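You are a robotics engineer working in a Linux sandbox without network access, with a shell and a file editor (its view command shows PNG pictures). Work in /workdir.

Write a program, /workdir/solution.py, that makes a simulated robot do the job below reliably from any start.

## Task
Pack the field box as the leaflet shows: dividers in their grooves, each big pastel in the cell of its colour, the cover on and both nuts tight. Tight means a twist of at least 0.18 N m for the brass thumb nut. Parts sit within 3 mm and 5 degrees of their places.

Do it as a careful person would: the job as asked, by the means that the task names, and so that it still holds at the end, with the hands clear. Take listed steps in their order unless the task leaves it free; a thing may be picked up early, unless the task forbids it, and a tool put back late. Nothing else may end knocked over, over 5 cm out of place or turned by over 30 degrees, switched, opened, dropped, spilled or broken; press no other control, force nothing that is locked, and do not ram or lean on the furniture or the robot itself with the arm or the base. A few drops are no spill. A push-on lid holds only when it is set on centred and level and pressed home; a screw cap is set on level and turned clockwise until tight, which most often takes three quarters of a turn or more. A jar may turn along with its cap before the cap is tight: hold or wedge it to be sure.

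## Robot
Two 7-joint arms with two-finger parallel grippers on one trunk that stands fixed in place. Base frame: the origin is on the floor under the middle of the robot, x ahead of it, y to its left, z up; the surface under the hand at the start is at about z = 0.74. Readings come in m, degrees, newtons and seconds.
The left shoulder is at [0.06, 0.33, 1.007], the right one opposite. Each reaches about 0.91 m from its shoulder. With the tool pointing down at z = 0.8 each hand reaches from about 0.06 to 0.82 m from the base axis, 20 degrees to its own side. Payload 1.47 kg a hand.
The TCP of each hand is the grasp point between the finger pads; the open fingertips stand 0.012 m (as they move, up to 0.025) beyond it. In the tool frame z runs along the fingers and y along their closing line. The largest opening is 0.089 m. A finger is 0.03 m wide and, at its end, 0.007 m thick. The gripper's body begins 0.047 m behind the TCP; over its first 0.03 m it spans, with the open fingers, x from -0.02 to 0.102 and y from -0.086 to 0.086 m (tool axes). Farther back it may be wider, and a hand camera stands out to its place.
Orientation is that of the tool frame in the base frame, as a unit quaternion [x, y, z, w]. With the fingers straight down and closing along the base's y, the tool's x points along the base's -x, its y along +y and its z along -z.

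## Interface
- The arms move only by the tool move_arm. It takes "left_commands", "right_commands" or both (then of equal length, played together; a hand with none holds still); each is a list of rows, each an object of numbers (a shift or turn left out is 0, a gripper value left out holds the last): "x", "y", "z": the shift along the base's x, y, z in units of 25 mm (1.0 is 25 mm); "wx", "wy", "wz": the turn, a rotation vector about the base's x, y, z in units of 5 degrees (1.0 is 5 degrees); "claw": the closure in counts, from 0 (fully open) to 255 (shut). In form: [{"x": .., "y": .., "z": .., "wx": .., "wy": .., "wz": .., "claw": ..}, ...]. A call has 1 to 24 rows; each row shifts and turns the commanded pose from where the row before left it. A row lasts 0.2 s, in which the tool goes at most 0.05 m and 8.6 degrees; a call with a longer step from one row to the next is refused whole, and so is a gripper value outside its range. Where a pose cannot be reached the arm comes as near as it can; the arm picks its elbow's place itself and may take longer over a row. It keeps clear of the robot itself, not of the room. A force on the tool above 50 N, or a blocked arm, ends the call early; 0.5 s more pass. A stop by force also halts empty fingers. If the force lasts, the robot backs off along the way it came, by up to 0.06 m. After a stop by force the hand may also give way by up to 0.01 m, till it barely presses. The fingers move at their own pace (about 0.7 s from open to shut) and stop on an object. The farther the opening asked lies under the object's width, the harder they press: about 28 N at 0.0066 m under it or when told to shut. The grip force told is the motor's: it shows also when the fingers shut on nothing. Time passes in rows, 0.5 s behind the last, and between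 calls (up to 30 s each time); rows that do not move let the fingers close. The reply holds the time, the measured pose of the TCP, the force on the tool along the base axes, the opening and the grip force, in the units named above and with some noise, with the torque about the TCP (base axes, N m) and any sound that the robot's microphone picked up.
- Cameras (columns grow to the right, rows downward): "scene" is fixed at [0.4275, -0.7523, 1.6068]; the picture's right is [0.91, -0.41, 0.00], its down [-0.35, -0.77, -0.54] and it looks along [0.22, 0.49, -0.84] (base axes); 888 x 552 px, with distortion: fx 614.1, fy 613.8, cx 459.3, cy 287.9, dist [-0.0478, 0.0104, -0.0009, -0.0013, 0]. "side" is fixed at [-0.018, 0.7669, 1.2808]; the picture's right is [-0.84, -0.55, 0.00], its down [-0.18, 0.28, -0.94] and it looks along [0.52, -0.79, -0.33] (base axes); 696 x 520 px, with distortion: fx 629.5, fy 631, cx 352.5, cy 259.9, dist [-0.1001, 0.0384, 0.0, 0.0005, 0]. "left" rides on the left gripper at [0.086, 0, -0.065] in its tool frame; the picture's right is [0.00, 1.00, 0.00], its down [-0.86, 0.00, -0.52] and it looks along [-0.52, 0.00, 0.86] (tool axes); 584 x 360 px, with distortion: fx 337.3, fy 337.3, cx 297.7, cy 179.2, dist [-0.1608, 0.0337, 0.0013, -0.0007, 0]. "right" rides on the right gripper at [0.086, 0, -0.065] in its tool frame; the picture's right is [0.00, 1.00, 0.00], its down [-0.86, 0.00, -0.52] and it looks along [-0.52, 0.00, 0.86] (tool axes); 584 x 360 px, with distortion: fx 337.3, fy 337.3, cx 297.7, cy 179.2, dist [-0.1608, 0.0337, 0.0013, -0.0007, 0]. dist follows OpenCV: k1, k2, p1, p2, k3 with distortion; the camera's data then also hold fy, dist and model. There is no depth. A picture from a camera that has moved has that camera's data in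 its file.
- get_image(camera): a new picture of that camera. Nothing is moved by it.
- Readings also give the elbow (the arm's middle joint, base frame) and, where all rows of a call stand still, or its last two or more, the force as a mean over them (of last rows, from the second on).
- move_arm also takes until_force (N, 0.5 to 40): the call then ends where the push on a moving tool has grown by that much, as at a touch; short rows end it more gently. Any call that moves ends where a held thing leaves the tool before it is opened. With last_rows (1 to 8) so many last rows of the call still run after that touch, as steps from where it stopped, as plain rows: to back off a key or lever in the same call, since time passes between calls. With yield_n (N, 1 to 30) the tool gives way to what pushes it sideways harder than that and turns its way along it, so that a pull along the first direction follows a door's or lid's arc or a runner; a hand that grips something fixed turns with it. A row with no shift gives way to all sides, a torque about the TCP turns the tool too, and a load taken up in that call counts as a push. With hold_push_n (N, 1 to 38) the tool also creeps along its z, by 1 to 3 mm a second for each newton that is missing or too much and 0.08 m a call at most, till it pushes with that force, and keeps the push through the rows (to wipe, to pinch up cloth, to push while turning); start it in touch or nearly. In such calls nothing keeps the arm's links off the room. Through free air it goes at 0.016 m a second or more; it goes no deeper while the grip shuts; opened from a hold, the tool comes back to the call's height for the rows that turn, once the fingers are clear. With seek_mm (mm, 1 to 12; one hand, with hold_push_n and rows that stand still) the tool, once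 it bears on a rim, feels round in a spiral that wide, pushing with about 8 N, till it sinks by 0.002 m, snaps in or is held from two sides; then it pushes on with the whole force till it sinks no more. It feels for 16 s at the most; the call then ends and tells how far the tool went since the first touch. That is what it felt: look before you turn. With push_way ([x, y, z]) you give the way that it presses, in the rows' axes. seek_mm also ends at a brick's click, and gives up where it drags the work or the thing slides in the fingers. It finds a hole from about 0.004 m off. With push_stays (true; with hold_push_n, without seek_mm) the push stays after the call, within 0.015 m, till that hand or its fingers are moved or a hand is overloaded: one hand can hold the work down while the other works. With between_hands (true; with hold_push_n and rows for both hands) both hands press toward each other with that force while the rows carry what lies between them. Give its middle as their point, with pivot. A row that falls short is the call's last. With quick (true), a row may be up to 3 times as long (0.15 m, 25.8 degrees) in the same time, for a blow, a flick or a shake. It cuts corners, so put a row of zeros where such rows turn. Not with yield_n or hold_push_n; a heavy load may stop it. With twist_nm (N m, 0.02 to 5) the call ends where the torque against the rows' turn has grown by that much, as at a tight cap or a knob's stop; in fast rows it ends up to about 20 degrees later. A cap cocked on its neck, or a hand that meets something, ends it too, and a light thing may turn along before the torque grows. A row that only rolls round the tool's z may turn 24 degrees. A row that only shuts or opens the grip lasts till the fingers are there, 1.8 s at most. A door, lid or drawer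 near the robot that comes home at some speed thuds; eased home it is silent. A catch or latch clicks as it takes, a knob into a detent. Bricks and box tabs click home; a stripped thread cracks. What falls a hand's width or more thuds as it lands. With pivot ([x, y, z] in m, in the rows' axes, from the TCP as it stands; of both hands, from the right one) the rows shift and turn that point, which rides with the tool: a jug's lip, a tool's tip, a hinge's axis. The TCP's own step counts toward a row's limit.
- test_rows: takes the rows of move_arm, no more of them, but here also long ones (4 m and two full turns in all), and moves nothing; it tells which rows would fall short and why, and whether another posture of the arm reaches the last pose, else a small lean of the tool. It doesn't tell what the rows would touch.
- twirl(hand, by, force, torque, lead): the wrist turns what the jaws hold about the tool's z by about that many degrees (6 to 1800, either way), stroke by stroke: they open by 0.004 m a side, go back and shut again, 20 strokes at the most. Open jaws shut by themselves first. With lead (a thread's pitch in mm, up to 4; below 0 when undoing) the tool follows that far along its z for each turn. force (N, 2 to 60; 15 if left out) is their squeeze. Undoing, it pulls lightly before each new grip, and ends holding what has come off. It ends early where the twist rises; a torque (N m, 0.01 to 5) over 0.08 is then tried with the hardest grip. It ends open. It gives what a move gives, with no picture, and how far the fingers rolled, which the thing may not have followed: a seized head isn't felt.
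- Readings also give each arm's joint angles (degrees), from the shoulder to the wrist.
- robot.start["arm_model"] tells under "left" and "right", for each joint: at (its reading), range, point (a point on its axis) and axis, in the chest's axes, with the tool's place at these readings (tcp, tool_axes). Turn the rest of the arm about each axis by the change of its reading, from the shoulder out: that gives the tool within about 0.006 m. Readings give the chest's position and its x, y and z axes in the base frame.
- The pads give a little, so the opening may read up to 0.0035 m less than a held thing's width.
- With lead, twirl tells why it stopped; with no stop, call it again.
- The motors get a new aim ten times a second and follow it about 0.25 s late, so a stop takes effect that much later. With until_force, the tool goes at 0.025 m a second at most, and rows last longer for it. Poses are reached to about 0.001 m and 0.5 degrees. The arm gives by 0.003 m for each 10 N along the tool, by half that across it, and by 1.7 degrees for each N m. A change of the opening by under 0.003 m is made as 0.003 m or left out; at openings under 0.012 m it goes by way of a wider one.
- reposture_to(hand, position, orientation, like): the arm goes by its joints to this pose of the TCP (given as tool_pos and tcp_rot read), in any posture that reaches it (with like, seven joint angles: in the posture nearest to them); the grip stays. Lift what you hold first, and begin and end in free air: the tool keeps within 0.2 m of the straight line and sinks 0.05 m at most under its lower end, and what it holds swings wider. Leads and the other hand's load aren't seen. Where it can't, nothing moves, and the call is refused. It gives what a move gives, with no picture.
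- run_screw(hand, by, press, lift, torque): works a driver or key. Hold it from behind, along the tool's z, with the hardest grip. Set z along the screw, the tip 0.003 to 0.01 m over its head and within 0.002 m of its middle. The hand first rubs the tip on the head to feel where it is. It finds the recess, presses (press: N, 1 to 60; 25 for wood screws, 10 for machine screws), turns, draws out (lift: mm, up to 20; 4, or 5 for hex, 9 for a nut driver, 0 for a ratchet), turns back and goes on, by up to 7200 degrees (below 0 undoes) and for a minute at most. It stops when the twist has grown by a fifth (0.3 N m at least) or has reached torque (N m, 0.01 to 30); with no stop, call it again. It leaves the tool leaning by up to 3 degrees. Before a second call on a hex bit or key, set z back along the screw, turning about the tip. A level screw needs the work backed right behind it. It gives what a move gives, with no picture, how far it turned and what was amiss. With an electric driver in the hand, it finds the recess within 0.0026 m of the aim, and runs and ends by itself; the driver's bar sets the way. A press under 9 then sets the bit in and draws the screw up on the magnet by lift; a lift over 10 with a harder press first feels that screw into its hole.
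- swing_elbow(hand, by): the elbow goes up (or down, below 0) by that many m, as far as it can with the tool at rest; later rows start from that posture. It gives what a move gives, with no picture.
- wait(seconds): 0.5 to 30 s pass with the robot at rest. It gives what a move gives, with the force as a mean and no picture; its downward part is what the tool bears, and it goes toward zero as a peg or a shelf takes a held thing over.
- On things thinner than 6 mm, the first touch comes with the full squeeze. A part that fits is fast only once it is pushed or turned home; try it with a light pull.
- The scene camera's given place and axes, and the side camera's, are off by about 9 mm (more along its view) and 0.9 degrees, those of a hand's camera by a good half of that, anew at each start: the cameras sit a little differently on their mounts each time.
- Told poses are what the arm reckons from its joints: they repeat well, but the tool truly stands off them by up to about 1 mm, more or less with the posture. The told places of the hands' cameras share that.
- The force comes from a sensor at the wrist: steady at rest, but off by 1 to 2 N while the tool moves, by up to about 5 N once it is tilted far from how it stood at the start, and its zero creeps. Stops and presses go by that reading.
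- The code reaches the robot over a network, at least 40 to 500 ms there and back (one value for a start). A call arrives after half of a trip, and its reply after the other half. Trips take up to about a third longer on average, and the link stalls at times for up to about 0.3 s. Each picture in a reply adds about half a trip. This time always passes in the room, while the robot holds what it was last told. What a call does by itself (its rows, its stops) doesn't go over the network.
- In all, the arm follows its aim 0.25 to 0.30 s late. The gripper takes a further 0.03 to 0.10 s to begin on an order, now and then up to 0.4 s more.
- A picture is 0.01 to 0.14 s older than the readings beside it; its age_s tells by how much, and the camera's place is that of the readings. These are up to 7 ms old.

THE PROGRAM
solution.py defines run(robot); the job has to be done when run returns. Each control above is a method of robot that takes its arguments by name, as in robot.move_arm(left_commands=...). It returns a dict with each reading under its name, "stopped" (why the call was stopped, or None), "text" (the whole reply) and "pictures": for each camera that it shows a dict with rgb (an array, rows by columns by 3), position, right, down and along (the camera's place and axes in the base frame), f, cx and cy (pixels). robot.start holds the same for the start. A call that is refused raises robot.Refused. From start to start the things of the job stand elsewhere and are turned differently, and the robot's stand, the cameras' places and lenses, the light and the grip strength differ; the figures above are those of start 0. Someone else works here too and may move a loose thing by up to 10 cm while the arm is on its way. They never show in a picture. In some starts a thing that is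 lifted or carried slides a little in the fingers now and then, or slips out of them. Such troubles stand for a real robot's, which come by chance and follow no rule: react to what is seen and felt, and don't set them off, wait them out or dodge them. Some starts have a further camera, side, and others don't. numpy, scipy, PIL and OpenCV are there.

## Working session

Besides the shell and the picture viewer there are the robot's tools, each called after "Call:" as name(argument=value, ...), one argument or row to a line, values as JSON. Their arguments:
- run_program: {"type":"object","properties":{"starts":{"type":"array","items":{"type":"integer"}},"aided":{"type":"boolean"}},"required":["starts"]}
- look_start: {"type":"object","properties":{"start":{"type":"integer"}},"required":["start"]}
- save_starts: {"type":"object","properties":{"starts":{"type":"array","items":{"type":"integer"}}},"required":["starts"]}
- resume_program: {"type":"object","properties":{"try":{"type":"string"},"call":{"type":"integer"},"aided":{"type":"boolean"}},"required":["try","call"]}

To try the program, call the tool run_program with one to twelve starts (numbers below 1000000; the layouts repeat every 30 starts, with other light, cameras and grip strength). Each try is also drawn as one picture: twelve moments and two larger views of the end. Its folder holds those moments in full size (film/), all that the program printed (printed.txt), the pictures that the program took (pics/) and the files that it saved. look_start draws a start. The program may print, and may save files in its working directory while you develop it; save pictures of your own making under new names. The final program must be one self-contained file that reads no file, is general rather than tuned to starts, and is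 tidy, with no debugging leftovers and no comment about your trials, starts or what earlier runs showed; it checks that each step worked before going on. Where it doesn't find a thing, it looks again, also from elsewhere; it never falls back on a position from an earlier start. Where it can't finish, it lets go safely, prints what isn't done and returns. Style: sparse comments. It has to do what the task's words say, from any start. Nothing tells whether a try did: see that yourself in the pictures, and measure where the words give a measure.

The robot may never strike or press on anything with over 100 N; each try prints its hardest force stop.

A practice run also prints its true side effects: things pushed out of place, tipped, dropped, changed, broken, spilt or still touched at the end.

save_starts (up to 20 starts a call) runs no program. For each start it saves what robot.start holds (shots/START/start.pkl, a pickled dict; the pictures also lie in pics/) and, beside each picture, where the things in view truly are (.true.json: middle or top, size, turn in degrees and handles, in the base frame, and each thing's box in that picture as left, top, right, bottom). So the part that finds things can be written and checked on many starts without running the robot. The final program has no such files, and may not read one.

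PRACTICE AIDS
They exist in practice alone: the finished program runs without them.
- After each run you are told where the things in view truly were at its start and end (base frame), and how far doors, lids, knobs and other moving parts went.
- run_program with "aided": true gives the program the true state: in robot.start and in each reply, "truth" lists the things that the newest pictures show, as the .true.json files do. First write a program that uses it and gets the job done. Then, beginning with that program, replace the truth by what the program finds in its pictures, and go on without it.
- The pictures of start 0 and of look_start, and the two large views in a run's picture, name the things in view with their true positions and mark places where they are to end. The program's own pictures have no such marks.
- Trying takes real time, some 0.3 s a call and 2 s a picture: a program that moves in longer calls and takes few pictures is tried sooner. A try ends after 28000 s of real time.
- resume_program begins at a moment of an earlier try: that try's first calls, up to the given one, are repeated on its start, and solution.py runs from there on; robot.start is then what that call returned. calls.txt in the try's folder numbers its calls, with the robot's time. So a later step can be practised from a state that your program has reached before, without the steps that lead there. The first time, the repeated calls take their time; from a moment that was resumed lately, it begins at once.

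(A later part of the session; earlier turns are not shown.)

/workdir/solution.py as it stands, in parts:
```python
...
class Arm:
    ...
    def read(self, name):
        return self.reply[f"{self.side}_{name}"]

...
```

```bash
cd /workdir; head -c 29000 src/g_job.py
```

```text
# ---------------------------------------------------------------- the job

PARKED = np.array([0.35, 0.4, 1.0])
HANDOVER = frame((0.55, -0.05, 0.94), spin(Z, -90))


def spiral(count, pitch):
    """Offsets to try one after another, the smallest first."""
    steps = np.arange(count)
    return pitch * np.sqrt(steps)[:, None] * np.c_[np.cos(2.4 * steps), np.sin(2.4 * steps), 0 * steps]


class Job:
    def __init__(self, robot):
        self.robot, self.arm, self.helper = robot, Arm(robot, "right"), Arm(robot, "left")
        self.mount, self.light, self.box, self.box_lost = MOUNT, (128.0, 1.0), None, False
        self.load = self.held = None
        self.long = [Divider("long divider", frame(turn=spin(Z, 90)), (-74.5, 0), 88.8, (-44, 0, 44), 0, 60)]
        self.shorts = [Divider("short divider", frame(y * MM * Y), (-37, y + 15), 72.6, (0,), -25, 50) for y in (44, 0, -44)]
        self.pastels = [Pastel(colour, None) for colour in PAINTS]
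        self.cover = Cover("cover", frame(6 * MM * Z))
        self.nuts = [Nut("nut", frame((0, y * MM, 13.5 * MM))) for y in (-100, 100)]
        self.parts = [self.cover, *self.pastels, *self.long, *self.shorts, *self.nuts]

    # ---- moving and looking

    @property
    def safe_height(self):
        if self.box is None:
            return 0.95
        tops = [apply(T, grid_on(bounds, (2, 2, 2)))[:, 2].max() for T, bounds in self.solids(self.load and self.load[0])]
        return max(self.box[2, 3] + 66 * MM, max(tops) + 34 * MM)

    def go(self, T, width=None):
        """Travels to a pose over the top of everything."""
        height = self.safe_height
        if self.arm.T[2, 3] < height - 3 * MM:
            self.arm.rise(height - self.arm.T[2, 3], 15 * MM)
        over = shifted(T, max(height - T[2, 3], 0) * Z)
        self.arm.move(over, width)
        if over[2, 3] > T[2, 3] + MM:
            self.arm.move(T, step=15 * MM)

    def unfold(self):
        """Brings the right arm into its elbow-up posture, high over the table."""
        self.arm.rise(max(0.95 - self.arm.T[2, 3], 0), 30 * MM)
        self.arm.posture(frame((0.58, -0.25, 0.98), attitude(0)), (9, 12, 0, 100, 0, 65, 9))

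    def view(self):
        picture = self.robot.get_image(camera="right")["pictures"]["right"]
        return View(picture, self.arm.width, self.mount, self.light)

    def look(self, point, distance, yaw, lean, aside=0.0):
        T = outlook(np.asarray(point, float), distance, yaw, lean, aside)
        self.go(shifted(T, max(self.safe_height - T[2, 3], 0) * Z), OPEN)
        return self.view()

    def overview(self, x, ys):
        return [self.look((x, y, 0.74), 0.42, 0, 31) for y in ys]

    def stereo(self, T, distance=0.185):
        """Two views of a pose, one from each side of its x axis."""
        side = azimuth(T[:3, 3])
        yaw = side + wrapped(heading(T[:3, 1] if abs(T[2, 0]) > 0.9 else np.cross(Z, T[:3, 0])) - 90 - side, 180)
        return [self.look(T[:3, 3], distance, yaw, 12, aside) for aside in (-0.07, 0.07)]

    # ---- the box

    def find_box(self, views, centre, radius):
        found = []
        for view in views:
            level = view.image.mean(2)
            dark = np.clip(2.2 - 2.4 * level / np.percentile(level, 65), 0, 1).astype(np.float32)
            found += scan([view], [dark], centre, radius, (0.16, 0.22), np.arange(-45, 46, 3), border=12 * MM)
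        T, score = best(found)
        if score < 0.3:
            raise Trouble("the box is not in sight")
        guesses = [T @ frame((x * MM, y * MM, 0)) for x in (-10, 0, 10) for y in (-24, -12, 0, 12, 24)]
        return best(fit(views, BOX, guess, spread((10, 10, 4), (0.01, 0.01, 4)), (12, 8, 5, 3)) for guess in guesses)[0]

    def settle_in(self, x, ys):
        """Finds the box, calibrates the hand camera on it and reads the colours of its cells."""
        wide = self.overview(x, ys)
        self.mount = mount_from_fingers(wide)
        for view in wide:
            view.mount = self.mount
        self.box = self.find_box(wide, np.array([x, np.mean(ys), 0.784]), 0.4)
        close = [self.look(self.box[:3, 3], 0.23, 0, 28)]
        self.box = self.find_box(close, self.box[:3, 3], 0.06)
        close += [self.look(self.box[:3, 3], 0.2, yaw, lean) for yaw, lean in ((80, 15), (135, 10), (0, 5), (-90, 15), (-125, 15))]
        self.mount, self.box, agreement = calibrate(wide + close, self.box)
        if agreement < 0.78:
            raise Trouble("the box does not look as it should")

        def colours(views, bounds):
            points = apply(self.box, grid_on(bounds, (30, 30, 2)))
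            return np.concatenate([view.colours(points) for view in views])

        white = np.median(colours(wide, block((-210, -95), (-370, 370), (-33, -33))), 0)
        table = np.median(tint_of(colours(wide, block((-300, -225), (-370, 370), (-44, -44))) / white), 0)
        self.light = white, np.clip(TABLE_TINT / np.linalg.norm(table), 0.7, 1.5)
        smudges = []
        for cell in CELLS:
            tints = self.light[1] * tint_of(colours(close[:1], slab(14, 7, (-25, -25)) + cell) / white)
            smudges.append(tints.mean(0))
        misfit = np.linalg.norm(np.array([PAINTS[p.colour] for p in self.pastels])[:, None] - 1.3 * np.array(smudges), axis=2)
        for pastel, cell in zip(self.pastels, linear_sum_assignment(misfit ** 2)[1]):
            pastel.target = frame(CELLS[cell] + (FLOOR + pastel.rise) * Z)
        self.pastels.sort(key=lambda pastel: tuple(-pastel.target[:2, 3]))
        for view in wide:
            view.light = self.light
        self.sight_all(wide)

    def refit_box(self, views, covers=()):
        box, agreement = fit(views, BOX, self.box, spread((3, 3, 0.5), (0.001, 0.001, 1)), (7, 4, 2.5, 2.5), covers=covers)
        self.box_lost = agreement < 0.4
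        if self.box_lost:
            raise Trouble("the box is not where it was")
        self.box = box

    def refind_box(self):
        views = [self.look(self.box[:3, 3], 0.3, 0, 25, aside) for aside in (-0.08, 0.08)]
        self.box = self.find_box(views, self.box[:3, 3], 0.13)
        self.refit_box(self.stereo(self.box))

    def ground(self, points):
        return np.array([self.box[2, 3] + (FLOOR if within(self.box, BATTENS, point) else
                                           BOARD if within(self.box, PACKING_BOARD, point) else TABLE) for point in points])

    def solids(self, skip=None):
        solids = [(self.box, bounds) for bounds in (PACKING_BOARD, BATTENS, CRADLES, *WALLS, *STUDS)]
        solids += [(part.home, part.stand) for part in self.long + self.shorts if part.home is not None]
        return solids + [solid for part in self.parts if part is not skip for solid in part.solids()]

    def covers(self, skip):
        """What can hide a part that lies in the box."""
        return [(self.box, WALLS)] + [(part.pose, part.bulk) for part in self.long + self.shorts if part.done and part is not skip]

    # ---- finding the parts

    def taken(self, part, place):
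        """Whether what shows at this place is something else."""
        if apply(inverse(self.box), place)[0] > PACKING_BOARD[1, 0] + 30 * MM:
            return True
        others = [other for other in self.parts if other is not part and other.pose is not None]
        if part.strayed is not None:
            return any((np.abs(apply(inverse(other.pose), place) - bounds.mean(0)) < np.ptp(bounds, axis=0) / 2 + 2 * MM).all()
                       for other in others for bounds in other.bulk[-1:])
        solids = [(other.pose, other.bulk[-1]) for other in others]
        solids += [(other.home, other.stand) for other in self.long + self.shorts if other is not part and other.home is not None]
        return within(self.box, BATTENS, place, -5 * MM) or any(within(*solid, place, 4 * MM) for solid in solids)

    def sight(self, part, views, centre, radius):
        """Seeks the part near a place and measures its pose; tells whether it is there."""
        strayed, masks = part.strayed is not None, part.masks(views)
        sweeps = [(views, masks, height * MM) for height in range(-52, 34, 11)] if strayed else [([v], [m], BOARD) for v, m in zip(views, masks)]
        found = [f for seen, images, height in sweeps
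                 for f in scan(seen, images, np.r_[centre[:2], self.box[2, 3] + height + part.rise], radius, part.size, part.yaws, 8)]
        results, tried, least = [], [], 0.2 if strayed else 0.3
        for T, score in ranked(found):
            if score < least or len(tried) == 4 + 4 * strayed or self.taken(part, T[:3, 3]) or strayed and any(apart(T, t) < 15 * MM for t in tried):
                continue
            tried.append(T)
            T, agreement = part.tumbled(views, T, self.ground, covers=self.covers(part)) if strayed else part.measure(views, T, self.ground)
            if agreement > part.least and not self.taken(part, apply(T, part.bulk[-1].mean(0))):
                results.append((T, score * agreement ** 2))
                least = max(least, 0.8 * score * agreement)
        if not results:
            return False
        part.pose = best(results)[0]
        if isinstance(part, Divider) and not strayed:
            part.home = part.pose
        return True

    def sight_all(self, views):
        for part in self.parts:
            if part.pose is None and part.strayed is None:
                self.sight(part, views, apply(self.box, (-0.1, 0, 0)), 0.5)

    def search(self, part, attempt):
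        """Seeks a part round where it was lost, or all over the table."""
        x, y = self.box[:2, 3]
        if part.strayed is not None and attempt % 2 == 0:
            centre = np.r_[part.strayed[:2], self.box[2, 3] + BOARD]
            views = [self.look(centre, 0.27, yaw + 20 * attempt, 15, aside) for yaw, aside in ((0, -0.08), (0, 0.08), (-70, 0))]
            return self.sight(part, views, centre, 0.17)
        near, ys = ((0.1, (-0.3, 0, 0.27)), (0.2, (0.2, -0.1, -0.4)), (0.04, (-0.4, -0.15, 0.15)))[attempt % 3]
        views = self.overview(x - near, y + np.array(ys))
        self.sight_all(views)
        if part.pose is None:
            part.strayed = self.box[:3, 3] if part.strayed is None else part.strayed
            self.sight(part, views, apply(self.box, (-0.1, 0, 0)), 0.5)

    def locate(self, part):
        """Measures the part from close by, seeking it from afar when it is not where it was."""
        attempts = itertools.count()
        for _ in range(7):
            if part.pose is None:
                self.search(part, next(attempts))
            if part.pose is None:
                continue
            before = part.pose
            views = self.stereo(before)
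            if not self.sight(part, views, before[:3, 3], 0.03) and not self.sight(part, views, before[:3, 3], 0.13):
                part.pose = None
            elif apart(before, part.pose) < 20 * MM:
                for other in self.pastels + self.nuts:
                    if other is not part and not other.done and other.pose is not None and apart(other.pose, part.pose) < 85 * MM:
                        self.sight(other, views, other.pose[:3, 3], 0.03)
                return
        raise Trouble("it is not in sight")

    def check(self, part, views, leniency=1.0):
        """Measures whether the part sits at its place."""
        target = self.box @ part.target
        T, agreement = part.at(views, target, covers=self.covers(part))
        part.pose, part.strayed = T if agreement > 0.45 else None, target[:3, 3]
        part.done = agreement > 0.45 and (np.abs(untwist(inverse(target) @ T)) < leniency * part.slack).all()

    def into_box(self, T):
        """Two views that see over the box's far wall."""
        views = self.stereo(shifted(T, -35 * MM * X))
        self.refit_box(views)
        return views

    def review(self):
        """Looks over all that is in the box once more."""
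        for x in (36 * MM, -36 * MM):
            views = self.into_box(self.box @ frame(x * X))
            for part in [pastel for pastel in self.pastels if pastel.target[0, 3] * x > 0] + (self.long + self.shorts) * (x > 0):
                self.check(part, views, 1.3)

    def near_place(self, part):
        return part.pose is not None and apart(part.pose, self.box @ part.target) < 12 * MM

    # ---- taking a part

    def goal(self, part, tool):
        """The pose of the part at its place that suits a hand holding it like this."""
        poses = [turned(self.box @ part.target, flip) for flip in part.flips]
        poses = [T for T in poses if reachable(T @ tool) and reachable(shifted(T @ tool, 25 * MM * Z))]
        return min(poses, key=lambda T: abs(swivel(T @ tool) + 20), default=None)

    def choose(self, part):
        """The best grasp that has room; one that can't go to the part's place serves to lay it out."""
        near = [(T, bounds) for T, bounds in self.solids(part) if within(T, bounds, part.pose[:3, 3], 0.2)]
        relief, options = Relief(self.box, near), []
        for pose, way in part.grasps():
            T = pose @ way.tool
            if T[2, 2] < -0.4:
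                options.append((way.cost + abs(swivel(T)) / 300, T, way))
        fallback = None
        for cost, T, way in sorted(options, key=lambda option: option[0]):
            if fallback and cost > fallback[0] + 4:
                break
            if not reachable(T) or not reachable(T @ frame(-50 * MM * Z)) or relief.room(T, way.opening, way.width) < 0.8 * MM - way.further / 2:
                continue
            if way.final and self.goal(part, way.tool) is not None:
                return T, way
            fallback = fallback or (cost, T, way._replace(final=False))
        if not fallback:
            raise Trouble("the fingers have no room round it")
        return fallback[1:]

    def reach_for(self, T, way):
        """Feels the last stretch to a grasp."""
        arm = self.arm
        arm.feel(T @ frame(-8 * MM * Z), 6, 5 * MM)
        if arm.feel(T @ frame(way.further * Z), 3, 1.5 * MM):
            if apart(arm.T, T) > 3.5 * MM:
                raise Trouble("the fingers met something")
            arm.rise(MM)

    def seize(self, part, way, T):
        arm = self.arm
        arm.seize(way.width)
        self.load, self.held = (part, way), inverse(arm.T) @ T @ inverse(way.tool)
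        if way.final:
            self.held = frame(self.held[:3, 3] * (1, 0, 1), bend(self.held[:3, 1], inverse(way.tool)[:3, 1]) @ self.held[:3, :3])

    def take(self, part):
        T, way = self.choose(part)
        self.go(T @ frame(-50 * MM * Z), way.opening)
        seen, agreement = part.follow([self.view()], part.pose, spread(3, 1), (10, 6, 4, 2.5), covers=self.covers(part))
        if agreement < 0.35 or apart(seen, part.pose) > 3 * MM:
            raise Trouble("it has moved")
        self.reach_for(T, way)
        self.seize(part, way, T)

    def cell_of(self, part):
        """The pose at the middle of the cell that a pastel lies in, if any."""
        place = apply(inverse(self.box), part.pose[:3, 3])
        for cell in CELLS:
            if isinstance(part, Pastel) and (np.abs(place - cell) < (8 * MM, 14 * MM, 1)).all() and place[2] < -11 * MM:
                return self.box @ frame((place[0], cell[1], FLOOR + part.rise))
        return None

    def pinch(self, part, pose):
        """Grips a pastel in a cell by its back; one that lies against a wall is first drawn to the middle."""
        arm = self.arm
        way = max(part.pinches, key=lambda way: reachable(pose @ way.tool) + 2 * (self.goal(part, way.tool) is not None))
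        T = pose @ way.tool
        self.go(shifted(T, 20 * MM * Z), way.opening)
        for _ in range(5):
            arm.lower(T[2, 3] - 2 * MM, 2.5)
            if arm.T[2, 3] < T[2, 3] + 3 * MM:
                break
            arm.grip(12.5 * MM)
            arm.grip(way.opening)
        self.seize(part, way, T)

    def stand_up(self, part):
        """Rights a divider that is held by its edges: the left hand takes its end, rolls it and hands it back."""
        arm, helper, way = self.arm, self.helper, part.holds[2]
        flat = min((rolled(HANDOVER, roll) for roll in (90, -90)), key=lambda T: (T @ inverse(self.held))[2, 2])
        end = flat @ part.by_end.tool
        helper.posture(end @ frame(-70 * MM * Z), (-8, 40, 27, 109, 92, 66, 31 + 90 * np.sign(end[0, 0])))
        helper.grip(part.by_end.opening)
        self.go(flat @ inverse(self.held))
        if helper.feel(end, 5, 5 * MM):
            raise Trouble("the left hand met it")
        helper.seize(part.by_end.width)
        self.release(40 * MM, 60 * MM)
        helper.move(HANDOVER @ part.by_end.tool)
        T = helper.T @ inverse(part.by_end.tool) @ way.tool
        arm.move(T @ frame(-50 * MM * Z), way.opening)
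        self.reach_for(T, way)
        self.seize(part, way, T)
        self.park_helper()

    def park_helper(self):
        helper = self.helper
        helper.grip(30 * MM)
        helper.move(helper.T @ frame(-70 * MM * Z), step=15 * MM)
        helper.posture(frame(PARKED, attitude(0)), (-14, -10, 0, 110, 0, 70, -14))

    def check_hold(self, part):
        """Measures how the part lies in the fingers now."""
        view = self.view()
        T, agreement = part.in_hand(view, view.tool @ self.held)
        if agreement < 0.25:
            raise Trouble("it does not lie in the fingers as it should")
        self.held = inverse(view.tool) @ T
        return view, [(T, part.bulk)]

    def release(self, opening, back=28 * MM):
        part, _ = self.load
        part.pose, self.load = self.arm.T @ self.held, None
        self.arm.grip(opening)
        self.arm.move(self.arm.T @ frame(-back * Z), step=7 * MM)

    def lay_out(self):
        """Sets the held part down on a free spot of the board, as level as the hand allows."""
        part, way = self.load
        relief = Relief(self.box, self.solids(part))
        spots = apply(self.box, grid_on(block((-188, -98), (-330, 330), (-33, -33)), (10, 45, 2))[::2])
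        spots = spots[relief.heights(spots, 38 * MM) < spots[:, 2] + MM]
        spots = sorted(spots, key=lambda spot: np.linalg.norm(spot - self.arm.T[:3, 3]))
        level = Rotation.from_matrix(part.levelling(self.arm.T @ self.held)).as_rotvec(degrees=True)
        for share, spot, yaw in itertools.product(np.linspace(1, 0, 11), spots[::2], (90, -90, 60, -60, 0, 120, -120)):
            turn = spin(level, share) @ self.arm.T[:3, :3]
            turn = spin(Z, yaw + 90 - heading(turn[:, 1])) @ turn
            if turn[2, 0] < -0.52 or turn[2, 2] > -0.5:
                continue
            T = frame(spot - turn @ self.held[:3, 3], turn)
            points = apply(T @ self.held, part.shape.points)
            T[2, 3] += spot[2] - points[:, 2].min()
            if relief.heights(points, 20 * MM).max() > spot[2] + MM or not reachable(T) or not reachable(shifted(T, 70 * MM * Z)):
                continue
            room = relief.room(T, way.opening, way.width)
            if room > -6 * MM:
                T = shifted(T, max(-room, 0) * Z)
                self.go(shifted(T, 12 * MM * Z))
                self.arm.feel(shifted(T, -4 * MM * Z))
                part.strayed = spot
                return self.release(way.opening)
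        raise Trouble("there is no free spot to set it down")

    def put_back(self):
        """Returns the held part to where it came from."""
        part, way = self.load
        pose = part.home if isinstance(part, Divider) and way.final and part.home is not None else part.pose
        T = min((turned(pose, flip) @ inverse(self.held) for flip in (0, 180)), key=lambda T: abs(swivel(T)))
        self.go(shifted(T, 25 * MM * Z))
        self.arm.feel(shifted(T, -2 * MM * Z))
        part.strayed = pose[:3, 3]
        self.release(way.opening)

    # ---- putting the parts in place

    def hover(self, part, way, height):
        """Brings the part over its place and looks at both."""
        self.go(shifted(self.goal(part, way.tool) @ inverse(self.held), height * Z))
        view, covers = self.check_hold(part)
        if isinstance(part, (Divider, Pastel)):
            self.refit_box([view], covers)
        return view, covers

    def sink(self, part, way, entry, slack, offsets):
        """Lowers the part to its place; where it meets a rim it is lifted a little and tried at the next offset."""
        arm = self.arm
        goal = self.goal(part, way.tool) @ inverse(self.held)
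        for offset in offsets:
            T = shifted(goal, goal[:3, :3] @ offset * (1, 1, 0) + (entry + 2 * MM) * Z)
            arm.move(T, step=3 * MM)
            arm.steer(T, apply(self.held, part.guides), 0.3 * MM)
            free = arm.weigh()
            if arm.lower(T[2, 3] - 5 * MM, 2, 0.9 * MM) or arm.weigh() > free + 0.8:
                arm.rise(4 * MM, 2 * MM)
                continue
            arm.lower(goal[2, 3] - 5 * MM, 3)
            entry = arm.T[2, 3] - goal[2, 3]
            if entry < slack:
                return True
        return False

    def square(self, part, way):
        """Presses the divider down on the top of the box, which levels it and tells how deep it is held."""
        T = self.goal(part, way.tool) @ inverse(self.held)
        T = frame(apply(self.box, np.r_[part.rest, 0]) * (1, 1, 0) + (T[2, 3] + 25 * MM) * Z, T[:3, :3])
        self.go(shifted(T, 14 * MM * Z))
        if not self.arm.lower(T[2, 3] - 18 * MM, 9, 2 * MM) or self.arm.T[2, 3] < T[2, 3] - 5 * MM:
            raise Trouble("it does not lie in the fingers as it should")
        pose = self.arm.T @ self.held
        self.held = inverse(self.arm.T) @ frame(np.r_[pose[:2, 3], self.box[2, 3] + 25 * MM], part.levelling(pose) @ pose[:3, :3])

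    def put_divider(self, part, way):
        for offsets in np.split(spiral(12, 0.3 * MM), 4):
            self.square(part, way)
            self.hover(part, way, 33 * MM)
            if self.sink(part, way, 25 * MM, 2 * MM, offsets):
                self.release(14 * MM)
                views = self.stereo(self.box @ part.target)
                self.refit_box(views)
                return self.check(part, views)
        raise Trouble("it does not go in")

    def put_pastel(self, part, way):
        """The fingers don't reach the cell's floor, so it falls the last bit and is then pinched to the middle."""
        arm = self.arm
        self.hover(part, way, 38 * MM)
        T = self.goal(part, way.tool) @ inverse(self.held)
        ribs = np.concatenate([grid_on(bounds, (2, 2, 2)) for bounds in hand_blocks(way.width)[1::3]])
        T[2, 3] += self.box[2, 3] - MM - apply(T, ribs)[:, 2].min()
        arm.move(shifted(T, 22 * MM * Z), step=4 * MM)
        if arm.feel(T, 3, 1.5 * MM) and apart(arm.T, T) > 5 * MM:
            raise Trouble("it does not go into its cell")
        for opening in (25.5 * MM, 12.5 * MM):
            arm.grip(opening)
            arm.weigh()
        self.release(25 * MM)
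        self.check(part, self.into_box(self.box @ part.target))

    def put_cover(self, part, way):
        self.hover(part, way, 28 * MM)
        if not self.sink(part, way, 19 * MM, 6 * MM, spiral(16, 0.5 * MM)):
            raise Trouble("it does not go on")
        self.release(OPEN)
        self.check(part, self.stereo(self.box @ part.target))

    def put_nut(self, part, way):
        view, covers = self.hover(part, way, 36 * MM)
        stud, _ = fit([view], STUD, self.box @ part.target, spread((1, 1, 0.01), 0.001), (8, 5, 3, 2.5), covers=covers)
        part.target = inverse(self.box) @ stud
        if not self.sink(part, way, 13 * MM, 11 * MM, spiral(12, 0.4 * MM)):
            raise Trouble("it does not go on its stud")
        self.release(way.opening, 0)
        self.tighten(part, 6 * MM)

    def tighten(self, part, height):
        """Turns a nut down from that height until it is tight, setting the hand straight every second turn."""
        arm, way = self.arm, part.turning
        T = self.goal(part, way.tool) @ way.tool
        for turns in range(0, 12, 2):
            arm.move(shifted(T, max(height - turns * MM, MM) * Z), way.opening, 3 * MM)
            stopped = arm.call("twirl", hand="right", by=720, torque=0.25, lead=1.0)
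            if stopped:
                break
        arm.grip(way.opening)
        arm.rise(28 * MM, 7 * MM)
        self.check(part, self.stereo(self.box @ part.target))
        part.done = part.done and "torque" in (stopped or "")

    def retighten(self, part):
        """Backs off a nut that sits on its stud, which frees one that is cocked, and turns it down again."""
        way = part.turning
        height = np.clip(part.pose[2, 3] - (self.box @ part.target)[2, 3], MM, 8 * MM)
        T = shifted(self.goal(part, way.tool) @ way.tool, height * Z)
        self.go(T @ frame(-25 * MM * Z), way.opening)
        self.reach_for(T, way)
        self.arm.call("twirl", hand="right", by=-450, lead=-1.0)
        self.tighten(part, min(height + MM, 6 * MM))

    # ---- the course of the work

    def advance(self, part, put):
        """One go at bringing a part to its place, or to where it can be taken better."""
        if self.arm.contorted():
            self.unfold()
        if self.box_lost:
            self.refind_box()
        if not self.near_place(part):
            self.locate(part)
        if isinstance(part, Nut) and self.near_place(part):
            return self.retighten(part)
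        cell = self.cell_of(part)
        if cell is None:
            self.take(part)
        else:
            self.pinch(part, cell)
        self.arm.rise(14 * MM, 4 * MM)
        if isinstance(part, Divider) and self.load[1].width > 20 * MM:
            self.stand_up(part)
        return put(*self.load) if self.load[1].final else self.lay_out()

    def recover(self, part):
        """Sets down what the hands still hold and gets them clear."""
        arm, helper = self.arm, self.helper
        for set_down in (self.lay_out, self.put_back)[isinstance(part, Cover) or isinstance(part, Divider) and bool(self.load) and self.load[1].final:]:
            if arm.holding:
                with contextlib.suppress(Trouble):
                    set_down()
        if self.load:
            part.pose, part.strayed, self.load = None, (arm.T @ self.held)[:3, 3], None
        elif helper.T[2, 2] > -0.5 or self.near_place(part):
            part.pose, part.strayed = None, part.pose[:3, 3]
        if arm.holding:
            arm.grip(arm.width + 8 * MM)
        arm.rise(max(self.safe_height - arm.T[2, 3], 0))
        if helper.T[2, 2] > -0.5:
            self.park_helper()

    def pack(self, parts, put):
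        """Works on each of the parts until it is seen at its place; tells whether all are."""
        for _, part, _ in itertools.product(range(2), parts, range(6)):
            if not part.done:
                try:
                    self.advance(part, put)
                except Trouble as trouble:
                    print(f"{part.name}: {trouble}")
                    with contextlib.suppress(Trouble):
                        self.recover(part)
        return all(part.done for part in parts)

    def prepare(self):
        for x, ys in ((0.63, (-0.55, -0.25, 0.05)), (0.68, (0.0, -0.2, -0.45)), (0.57, (-0.5, -0.2, 0.1))):
            try:
                self.helper.move(frame(PARKED, self.helper.T[:3, :3]))
                self.unfold()
                return self.settle_in(x, ys)
            except Trouble as trouble:
                print(f"box: {trouble}")
                self.box = None
        raise Trouble("the box was not found")

    def fill(self):
        stages = (self.long, self.put_divider), (self.shorts, self.put_divider), (self.pastels, self.put_pastel)
        for _ in range(4):
            if not all(self.pack(*stage) for stage in stages):
                return False
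            with contextlib.suppress(Trouble):
                self.review()
                if all(part.done for parts, _ in stages for part in parts):
                    return True
        return False

    def work(self):
        self.prepare()
        if self.fill() and self.pack([self.cover], self.put_cover):
            self.pack(self.nuts, self.put_nut)


def run(robot):
    job = Job(robot)
    try:
        job.work()
    except Trouble as trouble:
        print(trouble)
    undone = [part.name for part in job.parts if not part.done]
    print("Not done: " + ", ".join(undone) if undone else "The field box is packed.")
```

```bash
cd /workdir; cat tmp/rec.py tmp/dev.py tmp/ed.py tmp/build.sh; ls runs; ls tmp
```

```text
import sys,pickle,os
sys.path.insert(0,'/workdir/tmp')
os.system('cat /workdir/src/[a-z]_*.py > /workdir/tmp/core.py')
from core import *
import core
class Rec:
        s.r=pickle.load(open('/workdir/runs/%s/rec.pkl'%path,'rb')); s.events=s.r['events']; s.mount=s.r['mount']; s.light=s.r['light']; s.box=s.r['box']
    def view(s,i):
        v=s.r['views'][i]; p=dict(v['pic']); p['rgb']=cv2.imdecode(p['png'],1)
        w=View(p,v['width'],s.mount,s.light); w.truth=v['truth']; w.call=v['call']; w.age=p.get('age_s'); return w
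def F(T):
    v = untwist(T); return '[%s|%s]' % (' '.join('%5.1f' % x for x in v[:3] * 1e3), ' '.join('%5.1f' % x for x in np.degrees(v[3:])))
def O(T):
    return 'None' if T is None else '(%s y%.1f p%.1f t%.1f)' % (' '.join('%.1f' % x for x in T[:3, 3] * 1e3), heading(T[:3, 0]), 90 - angle(T[:3, 0], Z), angle(T[:3, 2], Z))
def drawn(view,items,scale=2,crop=None):
    im=cv2.resize(np.clip(view.rgb,0,255).astype(np.uint8),None,fx=scale,fy=scale,interpolation=cv2.INTER_CUBIC)
    for shape,T,col in items:
        pts,halves,_=shape.seen_from(apply(inverse(T),view.camera[:3,3]))
        ok=view.shows(apply(T,pts))
        for p,h in zip(pts[ok],halves[ok]):
            a,b=((view.project(apply(T,[p-h*.5,p+h*.5]))+.5)*scale-.5)
            cv2.line(im,tuple(np.int32(a*16)),tuple(np.int32(b*16)),col,1,cv2.LINE_AA,4)
    if crop: im=im[crop[1]*scale:crop[3]*scale,crop[0]*scale:crop[2]*scale]
    return im
def sheet(ims,cols,name):
    h=max(i.shape[0] for i in ims); w=max(i.shape[1] for i in ims)
    ims=[cv2.copyMakeBorder(i,0,h-i.shape[0],0,w-i.shape[1],cv2.BORDER_CONSTANT) for i in ims]
    while len(ims)%cols: ims.append(ims[0]*0)
    cv2.imwrite('/workdir/tmp/'+name,np.vstack([np.hstack(ims[i:i+cols]) for i in range(0,len(ims),cols)])[...,::-1])
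class Fake:
    start=pickle.load(open('/workdir/shots/0/start.pkl','rb')); Refused=KeyError
def job_of(R,state=None,box=None):
    j=Job(Fake()); j.mount,j.light,j.box=R.mount,R.light,R.box if box is None else box
    for p,q in zip(j.parts,state or []): p.__dict__.update(q)
    return j
def things(views):
    out={}
    for v in views:
        t=v.truth or []
        for x in t: out[(x['name'],tuple(np.round(x['centre'],2)))]=x
    return list(out.values())
def err(p,T,th):
    tr=[t for t in th if p.name in t['name'] and 'yaw' in t]
    if T is None or not tr: return None
    c=T[:3,3]+T[:3,2]*(-.0125 if 'div' in p.name else .0105 if 'cover' in p.name else 0)
    t=min(tr,key=lambda t:np.linalg.norm(t['centre']-c)); return (c-t['centre'])*1e3,t


import pickle, time, traceback
T0 = time.time()
_LOG = open('log.txt', 'w')
def LOG(*a):
    print(*a, file=_LOG, flush=True)
def F(T):
    v = untwist(T); return '[%s|%s]' % (' '.join('%.1f' % x for x in v[:3] * 1e3), ' '.join('%.1f' % x for x in np.degrees(v[3:])))
def P(T):
    v = lean_and_yaw(T); return '[%s|%.1f %.1f %.1f]' % (' '.join('%.1f' % x for x in T[:3, 3] * 1e3), v[0], v[1], v[3])
def O(T):
    return 'None' if T is None else '(%s y%.1f p%.1f t%.1f)' % (' '.join('%.1f' % x for x in T[:3, 3] * 1e3), heading(T[:3, 0]), 90 - angle(T[:3, 0], Z), angle(T[:3, 2], Z))
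REC = dict(views=[], events=[])
RNG = np.random.default_rng(OPTS.get('seed', 0) + int(time.time()) * (not OPTS.get('seed')))
class Proxy:
    def __init__(s, r): s.r = r; s.start = r.start; s.Refused = r.Refused; s.n = 0; s.truth = None; s.fuse = None; s.was = None
    def __getattr__(s, k):
        def f(**a):
            s.n += 1
            if k == 'move_arm' and JOB.load and JOB.arm.holding and 'right_commands' in a and 'until_force' not in a and OPTS.get('drop'):
                part = JOB.load[0]; kind = type(part).__name__
                if s.was is not JOB.load:
                    s.was = JOB.load; n = getattr(part, 'drops', 0)
                    s.fuse = RNG.integers(5, 28) if RNG.random() < OPTS['drop'].get(kind, 0) and n < OPTS.get('most', 1) else None
                rows = a['right_commands']
                if s.fuse is not None:
                    if s.fuse < len(rows) or len(rows) > 3 and (JOB.near_target() if s.fuse < 99 else 0):
                        i = min(s.fuse, len(rows) - 1); rows = [dict(r) for r in rows[:i + 3]]; rows[i].update(claw(min(JOB.arm.width + .012, OPEN))); s.fuse = None
                        part.drops = getattr(part, 'drops', 0) + 1
                        s.r.move_arm(right_commands=rows); s.n += 1; a = dict(right_commands=[claw(0)]); LOG('  ** forced drop of', part.name, 'row', i, 'of', len(rows))
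                    else: s.fuse -= len(rows)
            r = getattr(s.r, k)(**a)
            if r.get('truth') and k == 'get_image': s.truth = r['truth']['things'] if isinstance(r['truth'], dict) else r['truth']
            if k == 'get_image':
                p = dict(r['pictures']['right']); p['png'] = cv2.imencode('.png', p.pop('rgb'))[1]
                REC['views'].append(dict(call=s.n, pic=p, truth=s.truth, width=JOB.arm.width))
            elif k not in ('move_arm', 'wait'): LOG('      %d %s %s t=%.0f' % (s.n, k, r.get('stopped'), r.get('time_s', 0)), r[a.get('hand', 'right') + '_tool_pos'], np.int32(r[a.get('hand', 'right') + '_joint angles']), [l for l in r['text'].split('\n') if 'roll' in l or 'strok' in l])
            elif r.get('stopped') and 'as was asked' not in r['stopped']: LOG('      %d STOP' % s.n, r['stopped'])
            for l in r.get('text', '').split('\n'):
                if 'sound' in l or 'heard' in l or 'microph' in l: LOG('      %d HEARD' % s.n, l)
            return r
        return f
Job.near_target = lambda s: np.linalg.norm((s.arm.T[:3, 3] - (s.box @ s.load[0].target)[:3, 3])[:2]) < .03 and s.arm.T[2, 3] > .845
def truth_of(part):
    tr = [t for t in JOB.robot.truth or [] if part.name in t['name'] and 'yaw' in t]
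    if not tr: return ''
    T = JOB.arm.T @ JOB.held if JOB.load and JOB.load[0] is part else part.pose
    if T is None: return str([(t['centre'], t['yaw'], t['tilt']) for t in tr])
    t = min(tr, key=lambda t: np.linalg.norm(t['centre'] - T[:3, 3]))
    c = T[:3, 3] + T[:3, 2] * (-.0125 if 'div' in part.name else .0105 if 'cover' in part.name else 0)
    off = '' if JOB.load else ' OFF(%s y%.0f)' % (' '.join('%.1f' % x for x in (t['centre'] - apply(JOB.truebox(), part.target[:3, 3])) * 1e3), wrapped(t['yaw'], 90)) if within(JOB.box, BATTENS, t['centre']) else ''
    return off + ' ERR(%s y%.1f tilt%.0f)' % (' '.join('%.1f' % x for x in (c - t['centre']) * 1e3), wrapped(heading(T[:3, 0]) - t['yaw'], 90), t['tilt'])
def wrap(cls, name, post):
    old = getattr(cls, name)
    def f(s, *a, **k):
        try: r = old(s, *a, **k)
        except Trouble as e:
            if not hasattr(e, 'said'): LOG('  !! %s: %s' % (name, e)); e.said = 1
            raise
        post(s, r, *a, **k); return r
    setattr(cls, name, f)
_fit = fit
LAST = [0]
def fit(views, shape, guess, *a, **k):
    T, q = _fit(views, shape, guess, *a, **k); LAST[0] = q
    if shape is STUD: LOG('   stud', F(inverse(guess) @ T), '%.2f' % q)
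    return T, q
def _mv(s, r, T, width=None, step=0.03, **o):
    e = s.T[:3, 3] - T[:3, 3]; d = np.degrees(untwist(s.T @ inverse(T))[3:])
    if r or np.linalg.norm(e) > .0025 or np.abs(d).max() > 1.5 or s.side == 'left':
        LOG('    %d %s %s %s e %s %s F %s w %.1f %s' % (s.robot.n, s.side[0], 'feel' if o else 'move', P(s.T), np.round(e * 1e3, 1), np.round(d, 1), s.read('ft_force'), s.width * 1e3, 'TOUCH' if r else ''), np.int32(s.read('joint angles')) if not o else '')
wrap(Arm, 'move', _mv)
wrap(Arm, 'grip', lambda s, r, w: LOG('    %d %s grip %.1f -> %.1f F %s z %.1f' % (s.robot.n, s.side[0], w * 1e3, s.width * 1e3, s.read('ft_force'), s.T[2, 3] * 1e3)))
def ev(kind, part, T): REC['events'].append(dict(kind=kind, name=part.name, T=T, view=len(REC['views']) - 1, box=JOB.box))
wrap(Job, 'settle_in', lambda s, r, *a: (LOG('box', O(s.box), 'mount', F(inverse(MOUNT) @ s.mount), s.light, [p.colour for p in s.pastels]), REC.update(mount=s.mount, light=s.light, box=s.box)))
wrap(Job, 'sight_all', lambda s, r, *a: LOG('all; missing', [p.name for p in s.parts if p.pose is None]))
_sight = Job.sight
def sight(s, p, views, centre, radius):
    t = time.process_time(); before = p.pose; r = _sight(s, p, views, centre, radius)
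    if p.strayed is not None or not r:
        LOG('   sight', p.name, 'strayed' * (p.strayed is not None), len(views), 'views to', len(REC['views']) - 1, 'r', radius, O(p.pose) if r else None, truth_of(p) if r else '', 'cpu %.0f' % (time.process_time() - t))
        REC['events'].append(dict(kind='sight', name=p.name, part=s.parts.index(p), T=p.pose if r else None, view=len(REC['views']) - 1, n=len(views), centre=centre, radius=radius, box=s.box, state=state(s), before=before))
    return r
Job.sight = sight
def state(s): return [{k: getattr(p, k) for k in ('pose', 'done', 'home', 'target', 'strayed') if hasattr(p, k)} for p in s.parts]
wrap(Job, 'locate', lambda s, r, p: (LOG('  located', p.name, O(p.pose), truth_of(p)), ev('located', p, p.pose)))
wrap(Job, 'choose', lambda s, r, p: LOG('  chose %.2f' % r[1].cost, P(r[0]), 'rel', P(r[1].tool), r[1][2:], np.int32(s.arm.reply['right_joint angles'])))
wrap(Job, 'refit_box', lambda s, r, *a: LAST[0] < .7 and LOG('   box', O(s.box), '%.2f' % LAST[0]))
Q = [0]
for c in (Part, Divider, Pastel, Cover, Nut):
    for n in ('in_hand', 'at'):
        if n in c.__dict__: wrap(c, n, lambda s, r, *a, **k: Q.__setitem__(0, r[1]))
def _st(s, r, T, points, tol): LOG('    %d steered' % s.robot.n, np.round((apply(s.T, points) - apply(T, points))[:, :2].ravel() * 1e3, 1), '%.1f' % (s.T[2, 3] * 1e3))
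wrap(Arm, 'steer', _st)
_ch = Job.check_hold
def check_hold(s, p, *a):
    H = s.held
    try: return _ch(s, p, *a)
    finally: LOG('   held', F(inverse(H) @ s.held), '%.2f' % Q[0], truth_of(p)); ev('held', p, s.arm.T @ s.held)
Job.check_hold = check_hold
wrap(Job, 'check', lambda s, r, p, *a: (LOG('  in place', p.name, p.done, F(inverse(s.box @ p.target) @ p.pose) if p.pose is not None else None, '%.2f' % Q[0], truth_of(p)), ev('placed', p, p.pose)))
for n in ('take', 'lay_out', 'sink', 'recover', 'put_pastel', 'put_nut', 'put_cover', 'put_divider', 'hover', 'stand_up', 'pinch', 'put_back', 'review', 'retighten'): wrap(Job, n, lambda *a, **k: None)
_advance = Job.advance
def advance(s, part, *a):
    LOG('== %s call %d t=%.0f real=%.0f' % (part.name, s.robot.n, s.arm.reply['time_s'], time.time() - T0))
    pickle.dump(dict(mount=s.mount, light=s.light, box=s.box, order=[p.name for p in s.pastels], parts=state(s)), open('state_%d.pkl' % s.robot.n, 'wb'))
    if time.time() - T0 > OPTS.get('limit', 4000): raise SystemError('limit')
    try: return _advance(s, part, *a)
    except Trouble as e:
        if not hasattr(e, 'said'): LOG('  !!', e)
        raise
Job.advance = advance
_init = Job.__init__
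def init(s, r):
    global JOB
    JOB = s; _init(s, r)
    s.truebox = lambda: ([frame(np.r_[t['centre'][:2], .7845], spin(Z, wrapped(t['yaw'], 90))) for t in s.robot.truth if t['name'].endswith('field box')] + [s.box])[0]
    if OPTS.get('no_twirl'): s.tighten = lambda p, h: (s.arm.rise(.03), setattr(p, 'done', True), LOG('  nut on', truth_of(p)))
    if OPTS.get('only'):
        for p in s.parts:
            if type(p).__name__ not in OPTS['only']: p.skip = True
Job.__init__ = init
if OPTS.get('state'):
    def settle_in(s, *a):
        d = pickle.load(open('/workdir/runs/' + OPTS['state'] + '.pkl', 'rb')); s.mount, s.light, s.box = d['mount'], d['light'], d['box']
        for p, q in zip(s.parts, d['parts']): p.__dict__.update({k: v for k, v in q.items() if k != 'target' or isinstance(p, Pastel)})
        s.pastels.sort(key=lambda p: d['order'].index(p.name)); REC.update(mount=s.mount, light=s.light, box=s.box); s.robot.n = int(OPTS['state'].split('_')[-1])
    Job.prepare = lambda s: settle_in(s)
if OPTS.get('only'):
    _pack = Job.pack
    Job.pack = lambda s, parts, put: type(parts[0]).__name__ in OPTS['only'] and _pack(s, parts, put) or all(p.done for p in parts)
_sq = Job.square
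def square(s, p, w):
    H = s.held; _sq(s, p, w); LOG('   squared', F(inverse(H) @ s.held))
Job.square = square
if OPTS.get('test'): exec(open('/workdir/tmp/%s.py' % OPTS['test']).read())
_run = run
def run(robot):
    try: _run(Proxy(robot))
    except Exception: LOG(traceback.format_exc()); print(traceback.format_exc()[-300:])
    finally: LOG('END t=%.0f cpu=%.0f' % (JOB.arm.reply['time_s'], time.process_time()), [p.name for p in JOB.parts if not p.done]); pickle.dump(REC, open('rec.pkl', 'wb'))
def sub(path, old, new):
    s=open(path).read(); assert s.count(old)==1,(path,old,s.count(old)); open(path,'w').write(s.replace(old,new))
def between(path,a,b,new):
    s=open(path).read(); i=s.index(a); j=s.index(b,i+1) if b else len(s); open(path,'w').write(s[:i]+new+s[j:])
G,A,C,V,E,P,J=['/workdir/src/'+n+'.py' for n in 'a_geo b_arm c_shapes d_view e_site f_parts g_job'.split()]; D='/workdir/tmp/dev.py'
#!/bin/bash
# build.sh [dev options] | final
cd /workdir; cat src/[a-z]_*.py > tmp/core.py
if [ "$1" == final ]; then cp tmp/core.py solution.py; else (cat tmp/core.py; echo; echo "OPTS = dict($1)"; cat tmp/dev.py) > solution.py; fi
003_start0
004_start0
005_start0
006_start0
007_start0
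008_start0
009_start0
010_start12
010_start14
010_start16
010_start17
010_start2
010_start22
010_start23
010_start25
010_start28
010_start3
010_start6
010_start9
011_start0
011_start1
011_start10
011_start19
011_start23
011_start5
012_start1
012_start19
012_start2
012_start5
013_start5
014_start1
015_start1
016_start1
017_start1
018_start1
019_start1
019_start7
a.png
b.png
ba.py
base0.py
base1.py
build.sh
cal.pkl
collect.py
core.py
dev.py
ds.py
e1.py
ed.py
geo.py
he0.pkl
ik.py
m0.png
m1.png
m2.py
meas.py
mont.py
rec.py
show.py
src_v1
t1.py
t10.py
t11.py
t12.py
t13.py
t14.py
t2.py
t20.py
t21.py
t22.py
t3.py
t4.py
t5.py
t6.py
t7.py
t8.py
t9.py
truth.py
x_pinch.py
```

```bash
cd /workdir; bash tmp/build.sh "limit=2600"; python -c "import ast;ast.parse(open('solution.py').read())"
```

```text
(no output)
```

Call:
run_program(
  starts=[3,4],
  aided=true,
)

```text
start 3: the program ran to its end; ended at 1483 s after 667 calls; force stops 0; side effects: none; picture: runs/020_start3/film.png
truly, at the start (base frame, m): long divider middle [0.598, -0.2, 0.763], turned -90.0 degrees; short divider middle [0.613, 0.06, 0.763], turned -90.0 degrees; short divider middle [0.555, 0.06, 0.763], turned -90.0 degrees; short divider middle [0.568, -0.46, 0.763], turned -90.0 degrees; big yellow pastel middle [0.474, -0.42, 0.75], turned -123.0 degrees; big orange pastel middle [0.783, -0.567, 0.762], turned 13.0 degrees; big red pastel middle [0.615, -0.371, 0.761], turned -151.0 degrees; big brown pastel middle [0.768, -0.427, 0.761], turned 0.0 degrees; big green pastel middle [0.643, -0.571, 0.761], turned -72.0 degrees; big teal pastel middle [0.768, -0.37, 0.761], turned 0.0 degrees; big blue pastel middle [0.799, -0.495, 0.761], turned -87.0 degrees; big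 purple pastel middle [0.668, -0.427, 0.761], turned 0.0 degrees; field box cover middle [0.741, 0.055, 0.767], turned -90.0 degrees; brass thumb nut middle [0.502, -0.296, 0.751], turned 26.0 degrees; brass thumb nut middle [0.502, -0.352, 0.75], turned -60.0 degrees; packing board middle [0.673, -0.2, 0.749], turned -90.0 degrees
truly, at the end (base frame, m): long divider middle [0.73, -0.2, 0.771], turned 90.0 degrees; short divider middle [0.73, -0.156, 0.771], turned 180.0 degrees; short divider middle [0.729, -0.2, 0.771], turned 180.0 degrees; short divider middle [0.729, -0.244, 0.771], turned 0.0 degrees; big yellow pastel middle [0.694, -0.134, 0.769], turned 178.0 degrees; big orange pastel middle [0.696, -0.178, 0.769], turned 1.0 degrees; big red pastel middle [0.695, -0.221, 0.769], turned -178.0 degrees; big brown pastel middle [0.695, -0.265, 0.77], turned 0.0 degrees; big green pastel middle [0.765, -0.133, 0.769], turned 0.0 degrees; big teal pastel middle [0.767, -0.178, 0.769], turned 0.0 degrees; big blue pastel middle [0.765, -0.221, 0.769], turned -180.0 degrees; big purple pastel middle [0.766, -0.264, 0.769], turned 2.0 degrees; field box cover middle [0.729, -0.199, 0.801], turned -90.0 degrees; brass thumb nut middle [0.73, -0.1, 0.798], turned -80.0 degrees; brass thumb nut middle [0.73, -0.299, 0.798], turned 172.0 degrees; walnut field box middle [0.73, -0.2, 0.777], turned -90.0 degrees
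cover: it has moved
The field box is packed.

start 4: the program ran to its end; ended at 1499 s after 861 calls; force stops 0; side effects: none; picture: runs/020_start4/film.png
truly, at the start (base frame, m): long divider middle [0.598, -0.2, 0.763], turned -90.0 degrees; short divider middle [0.613, 0.06, 0.763], turned -90.0 degrees; short divider middle [0.555, 0.06, 0.763], turned -90.0 degrees; short divider middle [0.568, -0.46, 0.763], turned -90.0 degrees; big yellow pastel middle [0.739, -0.496, 0.762], turned 101.0 degrees; big orange pastel middle [0.75, -0.594, 0.757], turned 42.0 degrees; big red pastel middle [0.668, -0.37, 0.761], turned 0.0 degrees; big brown pastel middle [0.768, -0.427, 0.761], turned 0.0 degrees; big green pastel middle [0.611, -0.618, 0.75], turned 176.0 degrees; big teal pastel middle [0.76, -0.343, 0.761], turned 175.0 degrees; big blue pastel middle [0.478, -0.468, 0.75], turned -95.0 degrees; big purple pastel middle [0.668, -0.427, 0.761], turned 0.0 degrees; field box cover middle [0.738, 0.072, 0.767], turned 84.0 degrees; brass thumb nut middle [0.493, -0.012, 0.747], turned -42.0 degrees; brass thumb nut middle [0.444, -0.287, 0.747], turned 129.0 degrees; packing board middle [0.673, -0.2, 0.749], turned -90.0 degrees
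truly, at the end (base frame, m): long divider middle [0.73, -0.2, 0.771], turned 91.0 degrees; short divider middle [0.581, 0.013, 0.758], turned 68.0 degrees; short divider middle [0.73, -0.2, 0.771], turned -179.0 degrees; short divider middle [0.732, -0.244, 0.771], turned 0.0 degrees; big yellow pastel middle [0.738, -0.496, 0.762], turned 100.0 degrees; big orange pastel middle [0.75, -0.595, 0.756], turned 40.0 degrees; big red pastel middle [0.668, -0.37, 0.761], turned 0.0 degrees; big brown pastel middle [0.768, -0.427, 0.761], turned 0.0 degrees; big green pastel middle [0.611, -0.618, 0.75], turned 176.0 degrees; big teal pastel middle [0.76, -0.343, 0.761], turned 176.0 degrees; big blue pastel middle [0.478, -0.468, 0.75], turned -95.0 degrees; big purple pastel middle [0.668, -0.427, 0.761], turned 0.0 degrees; field box cover middle [0.738, 0.072, 0.767], turned 84.0 degrees; brass thumb nut middle [0.493, -0.012, 0.747], turned -42.0 degrees; brass thumb nut middle [0.444, -0.287, 0.747], turned 129.0 degrees; walnut field box middle [0.731, -0.2, 0.777], turned -89.0 degrees
short divider: it does not go in
short divider: it does not go in
short divider: the fingers did not close on it
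short divider: it does not go in
short divider: it slipped out of the fingers
short divider: the fingers have no room round it
short divider: the fingers met something
short divider: it is not in sight
short divider: it is not in sight
short divider: the fingers have no room round it
short divider: the fingers have no room round it
Not done: cover, green pastel, teal pastel, blue pastel, purple pastel, yellow pastel, orange pastel, red pastel, brown pastel, short divider, nut, nut
```

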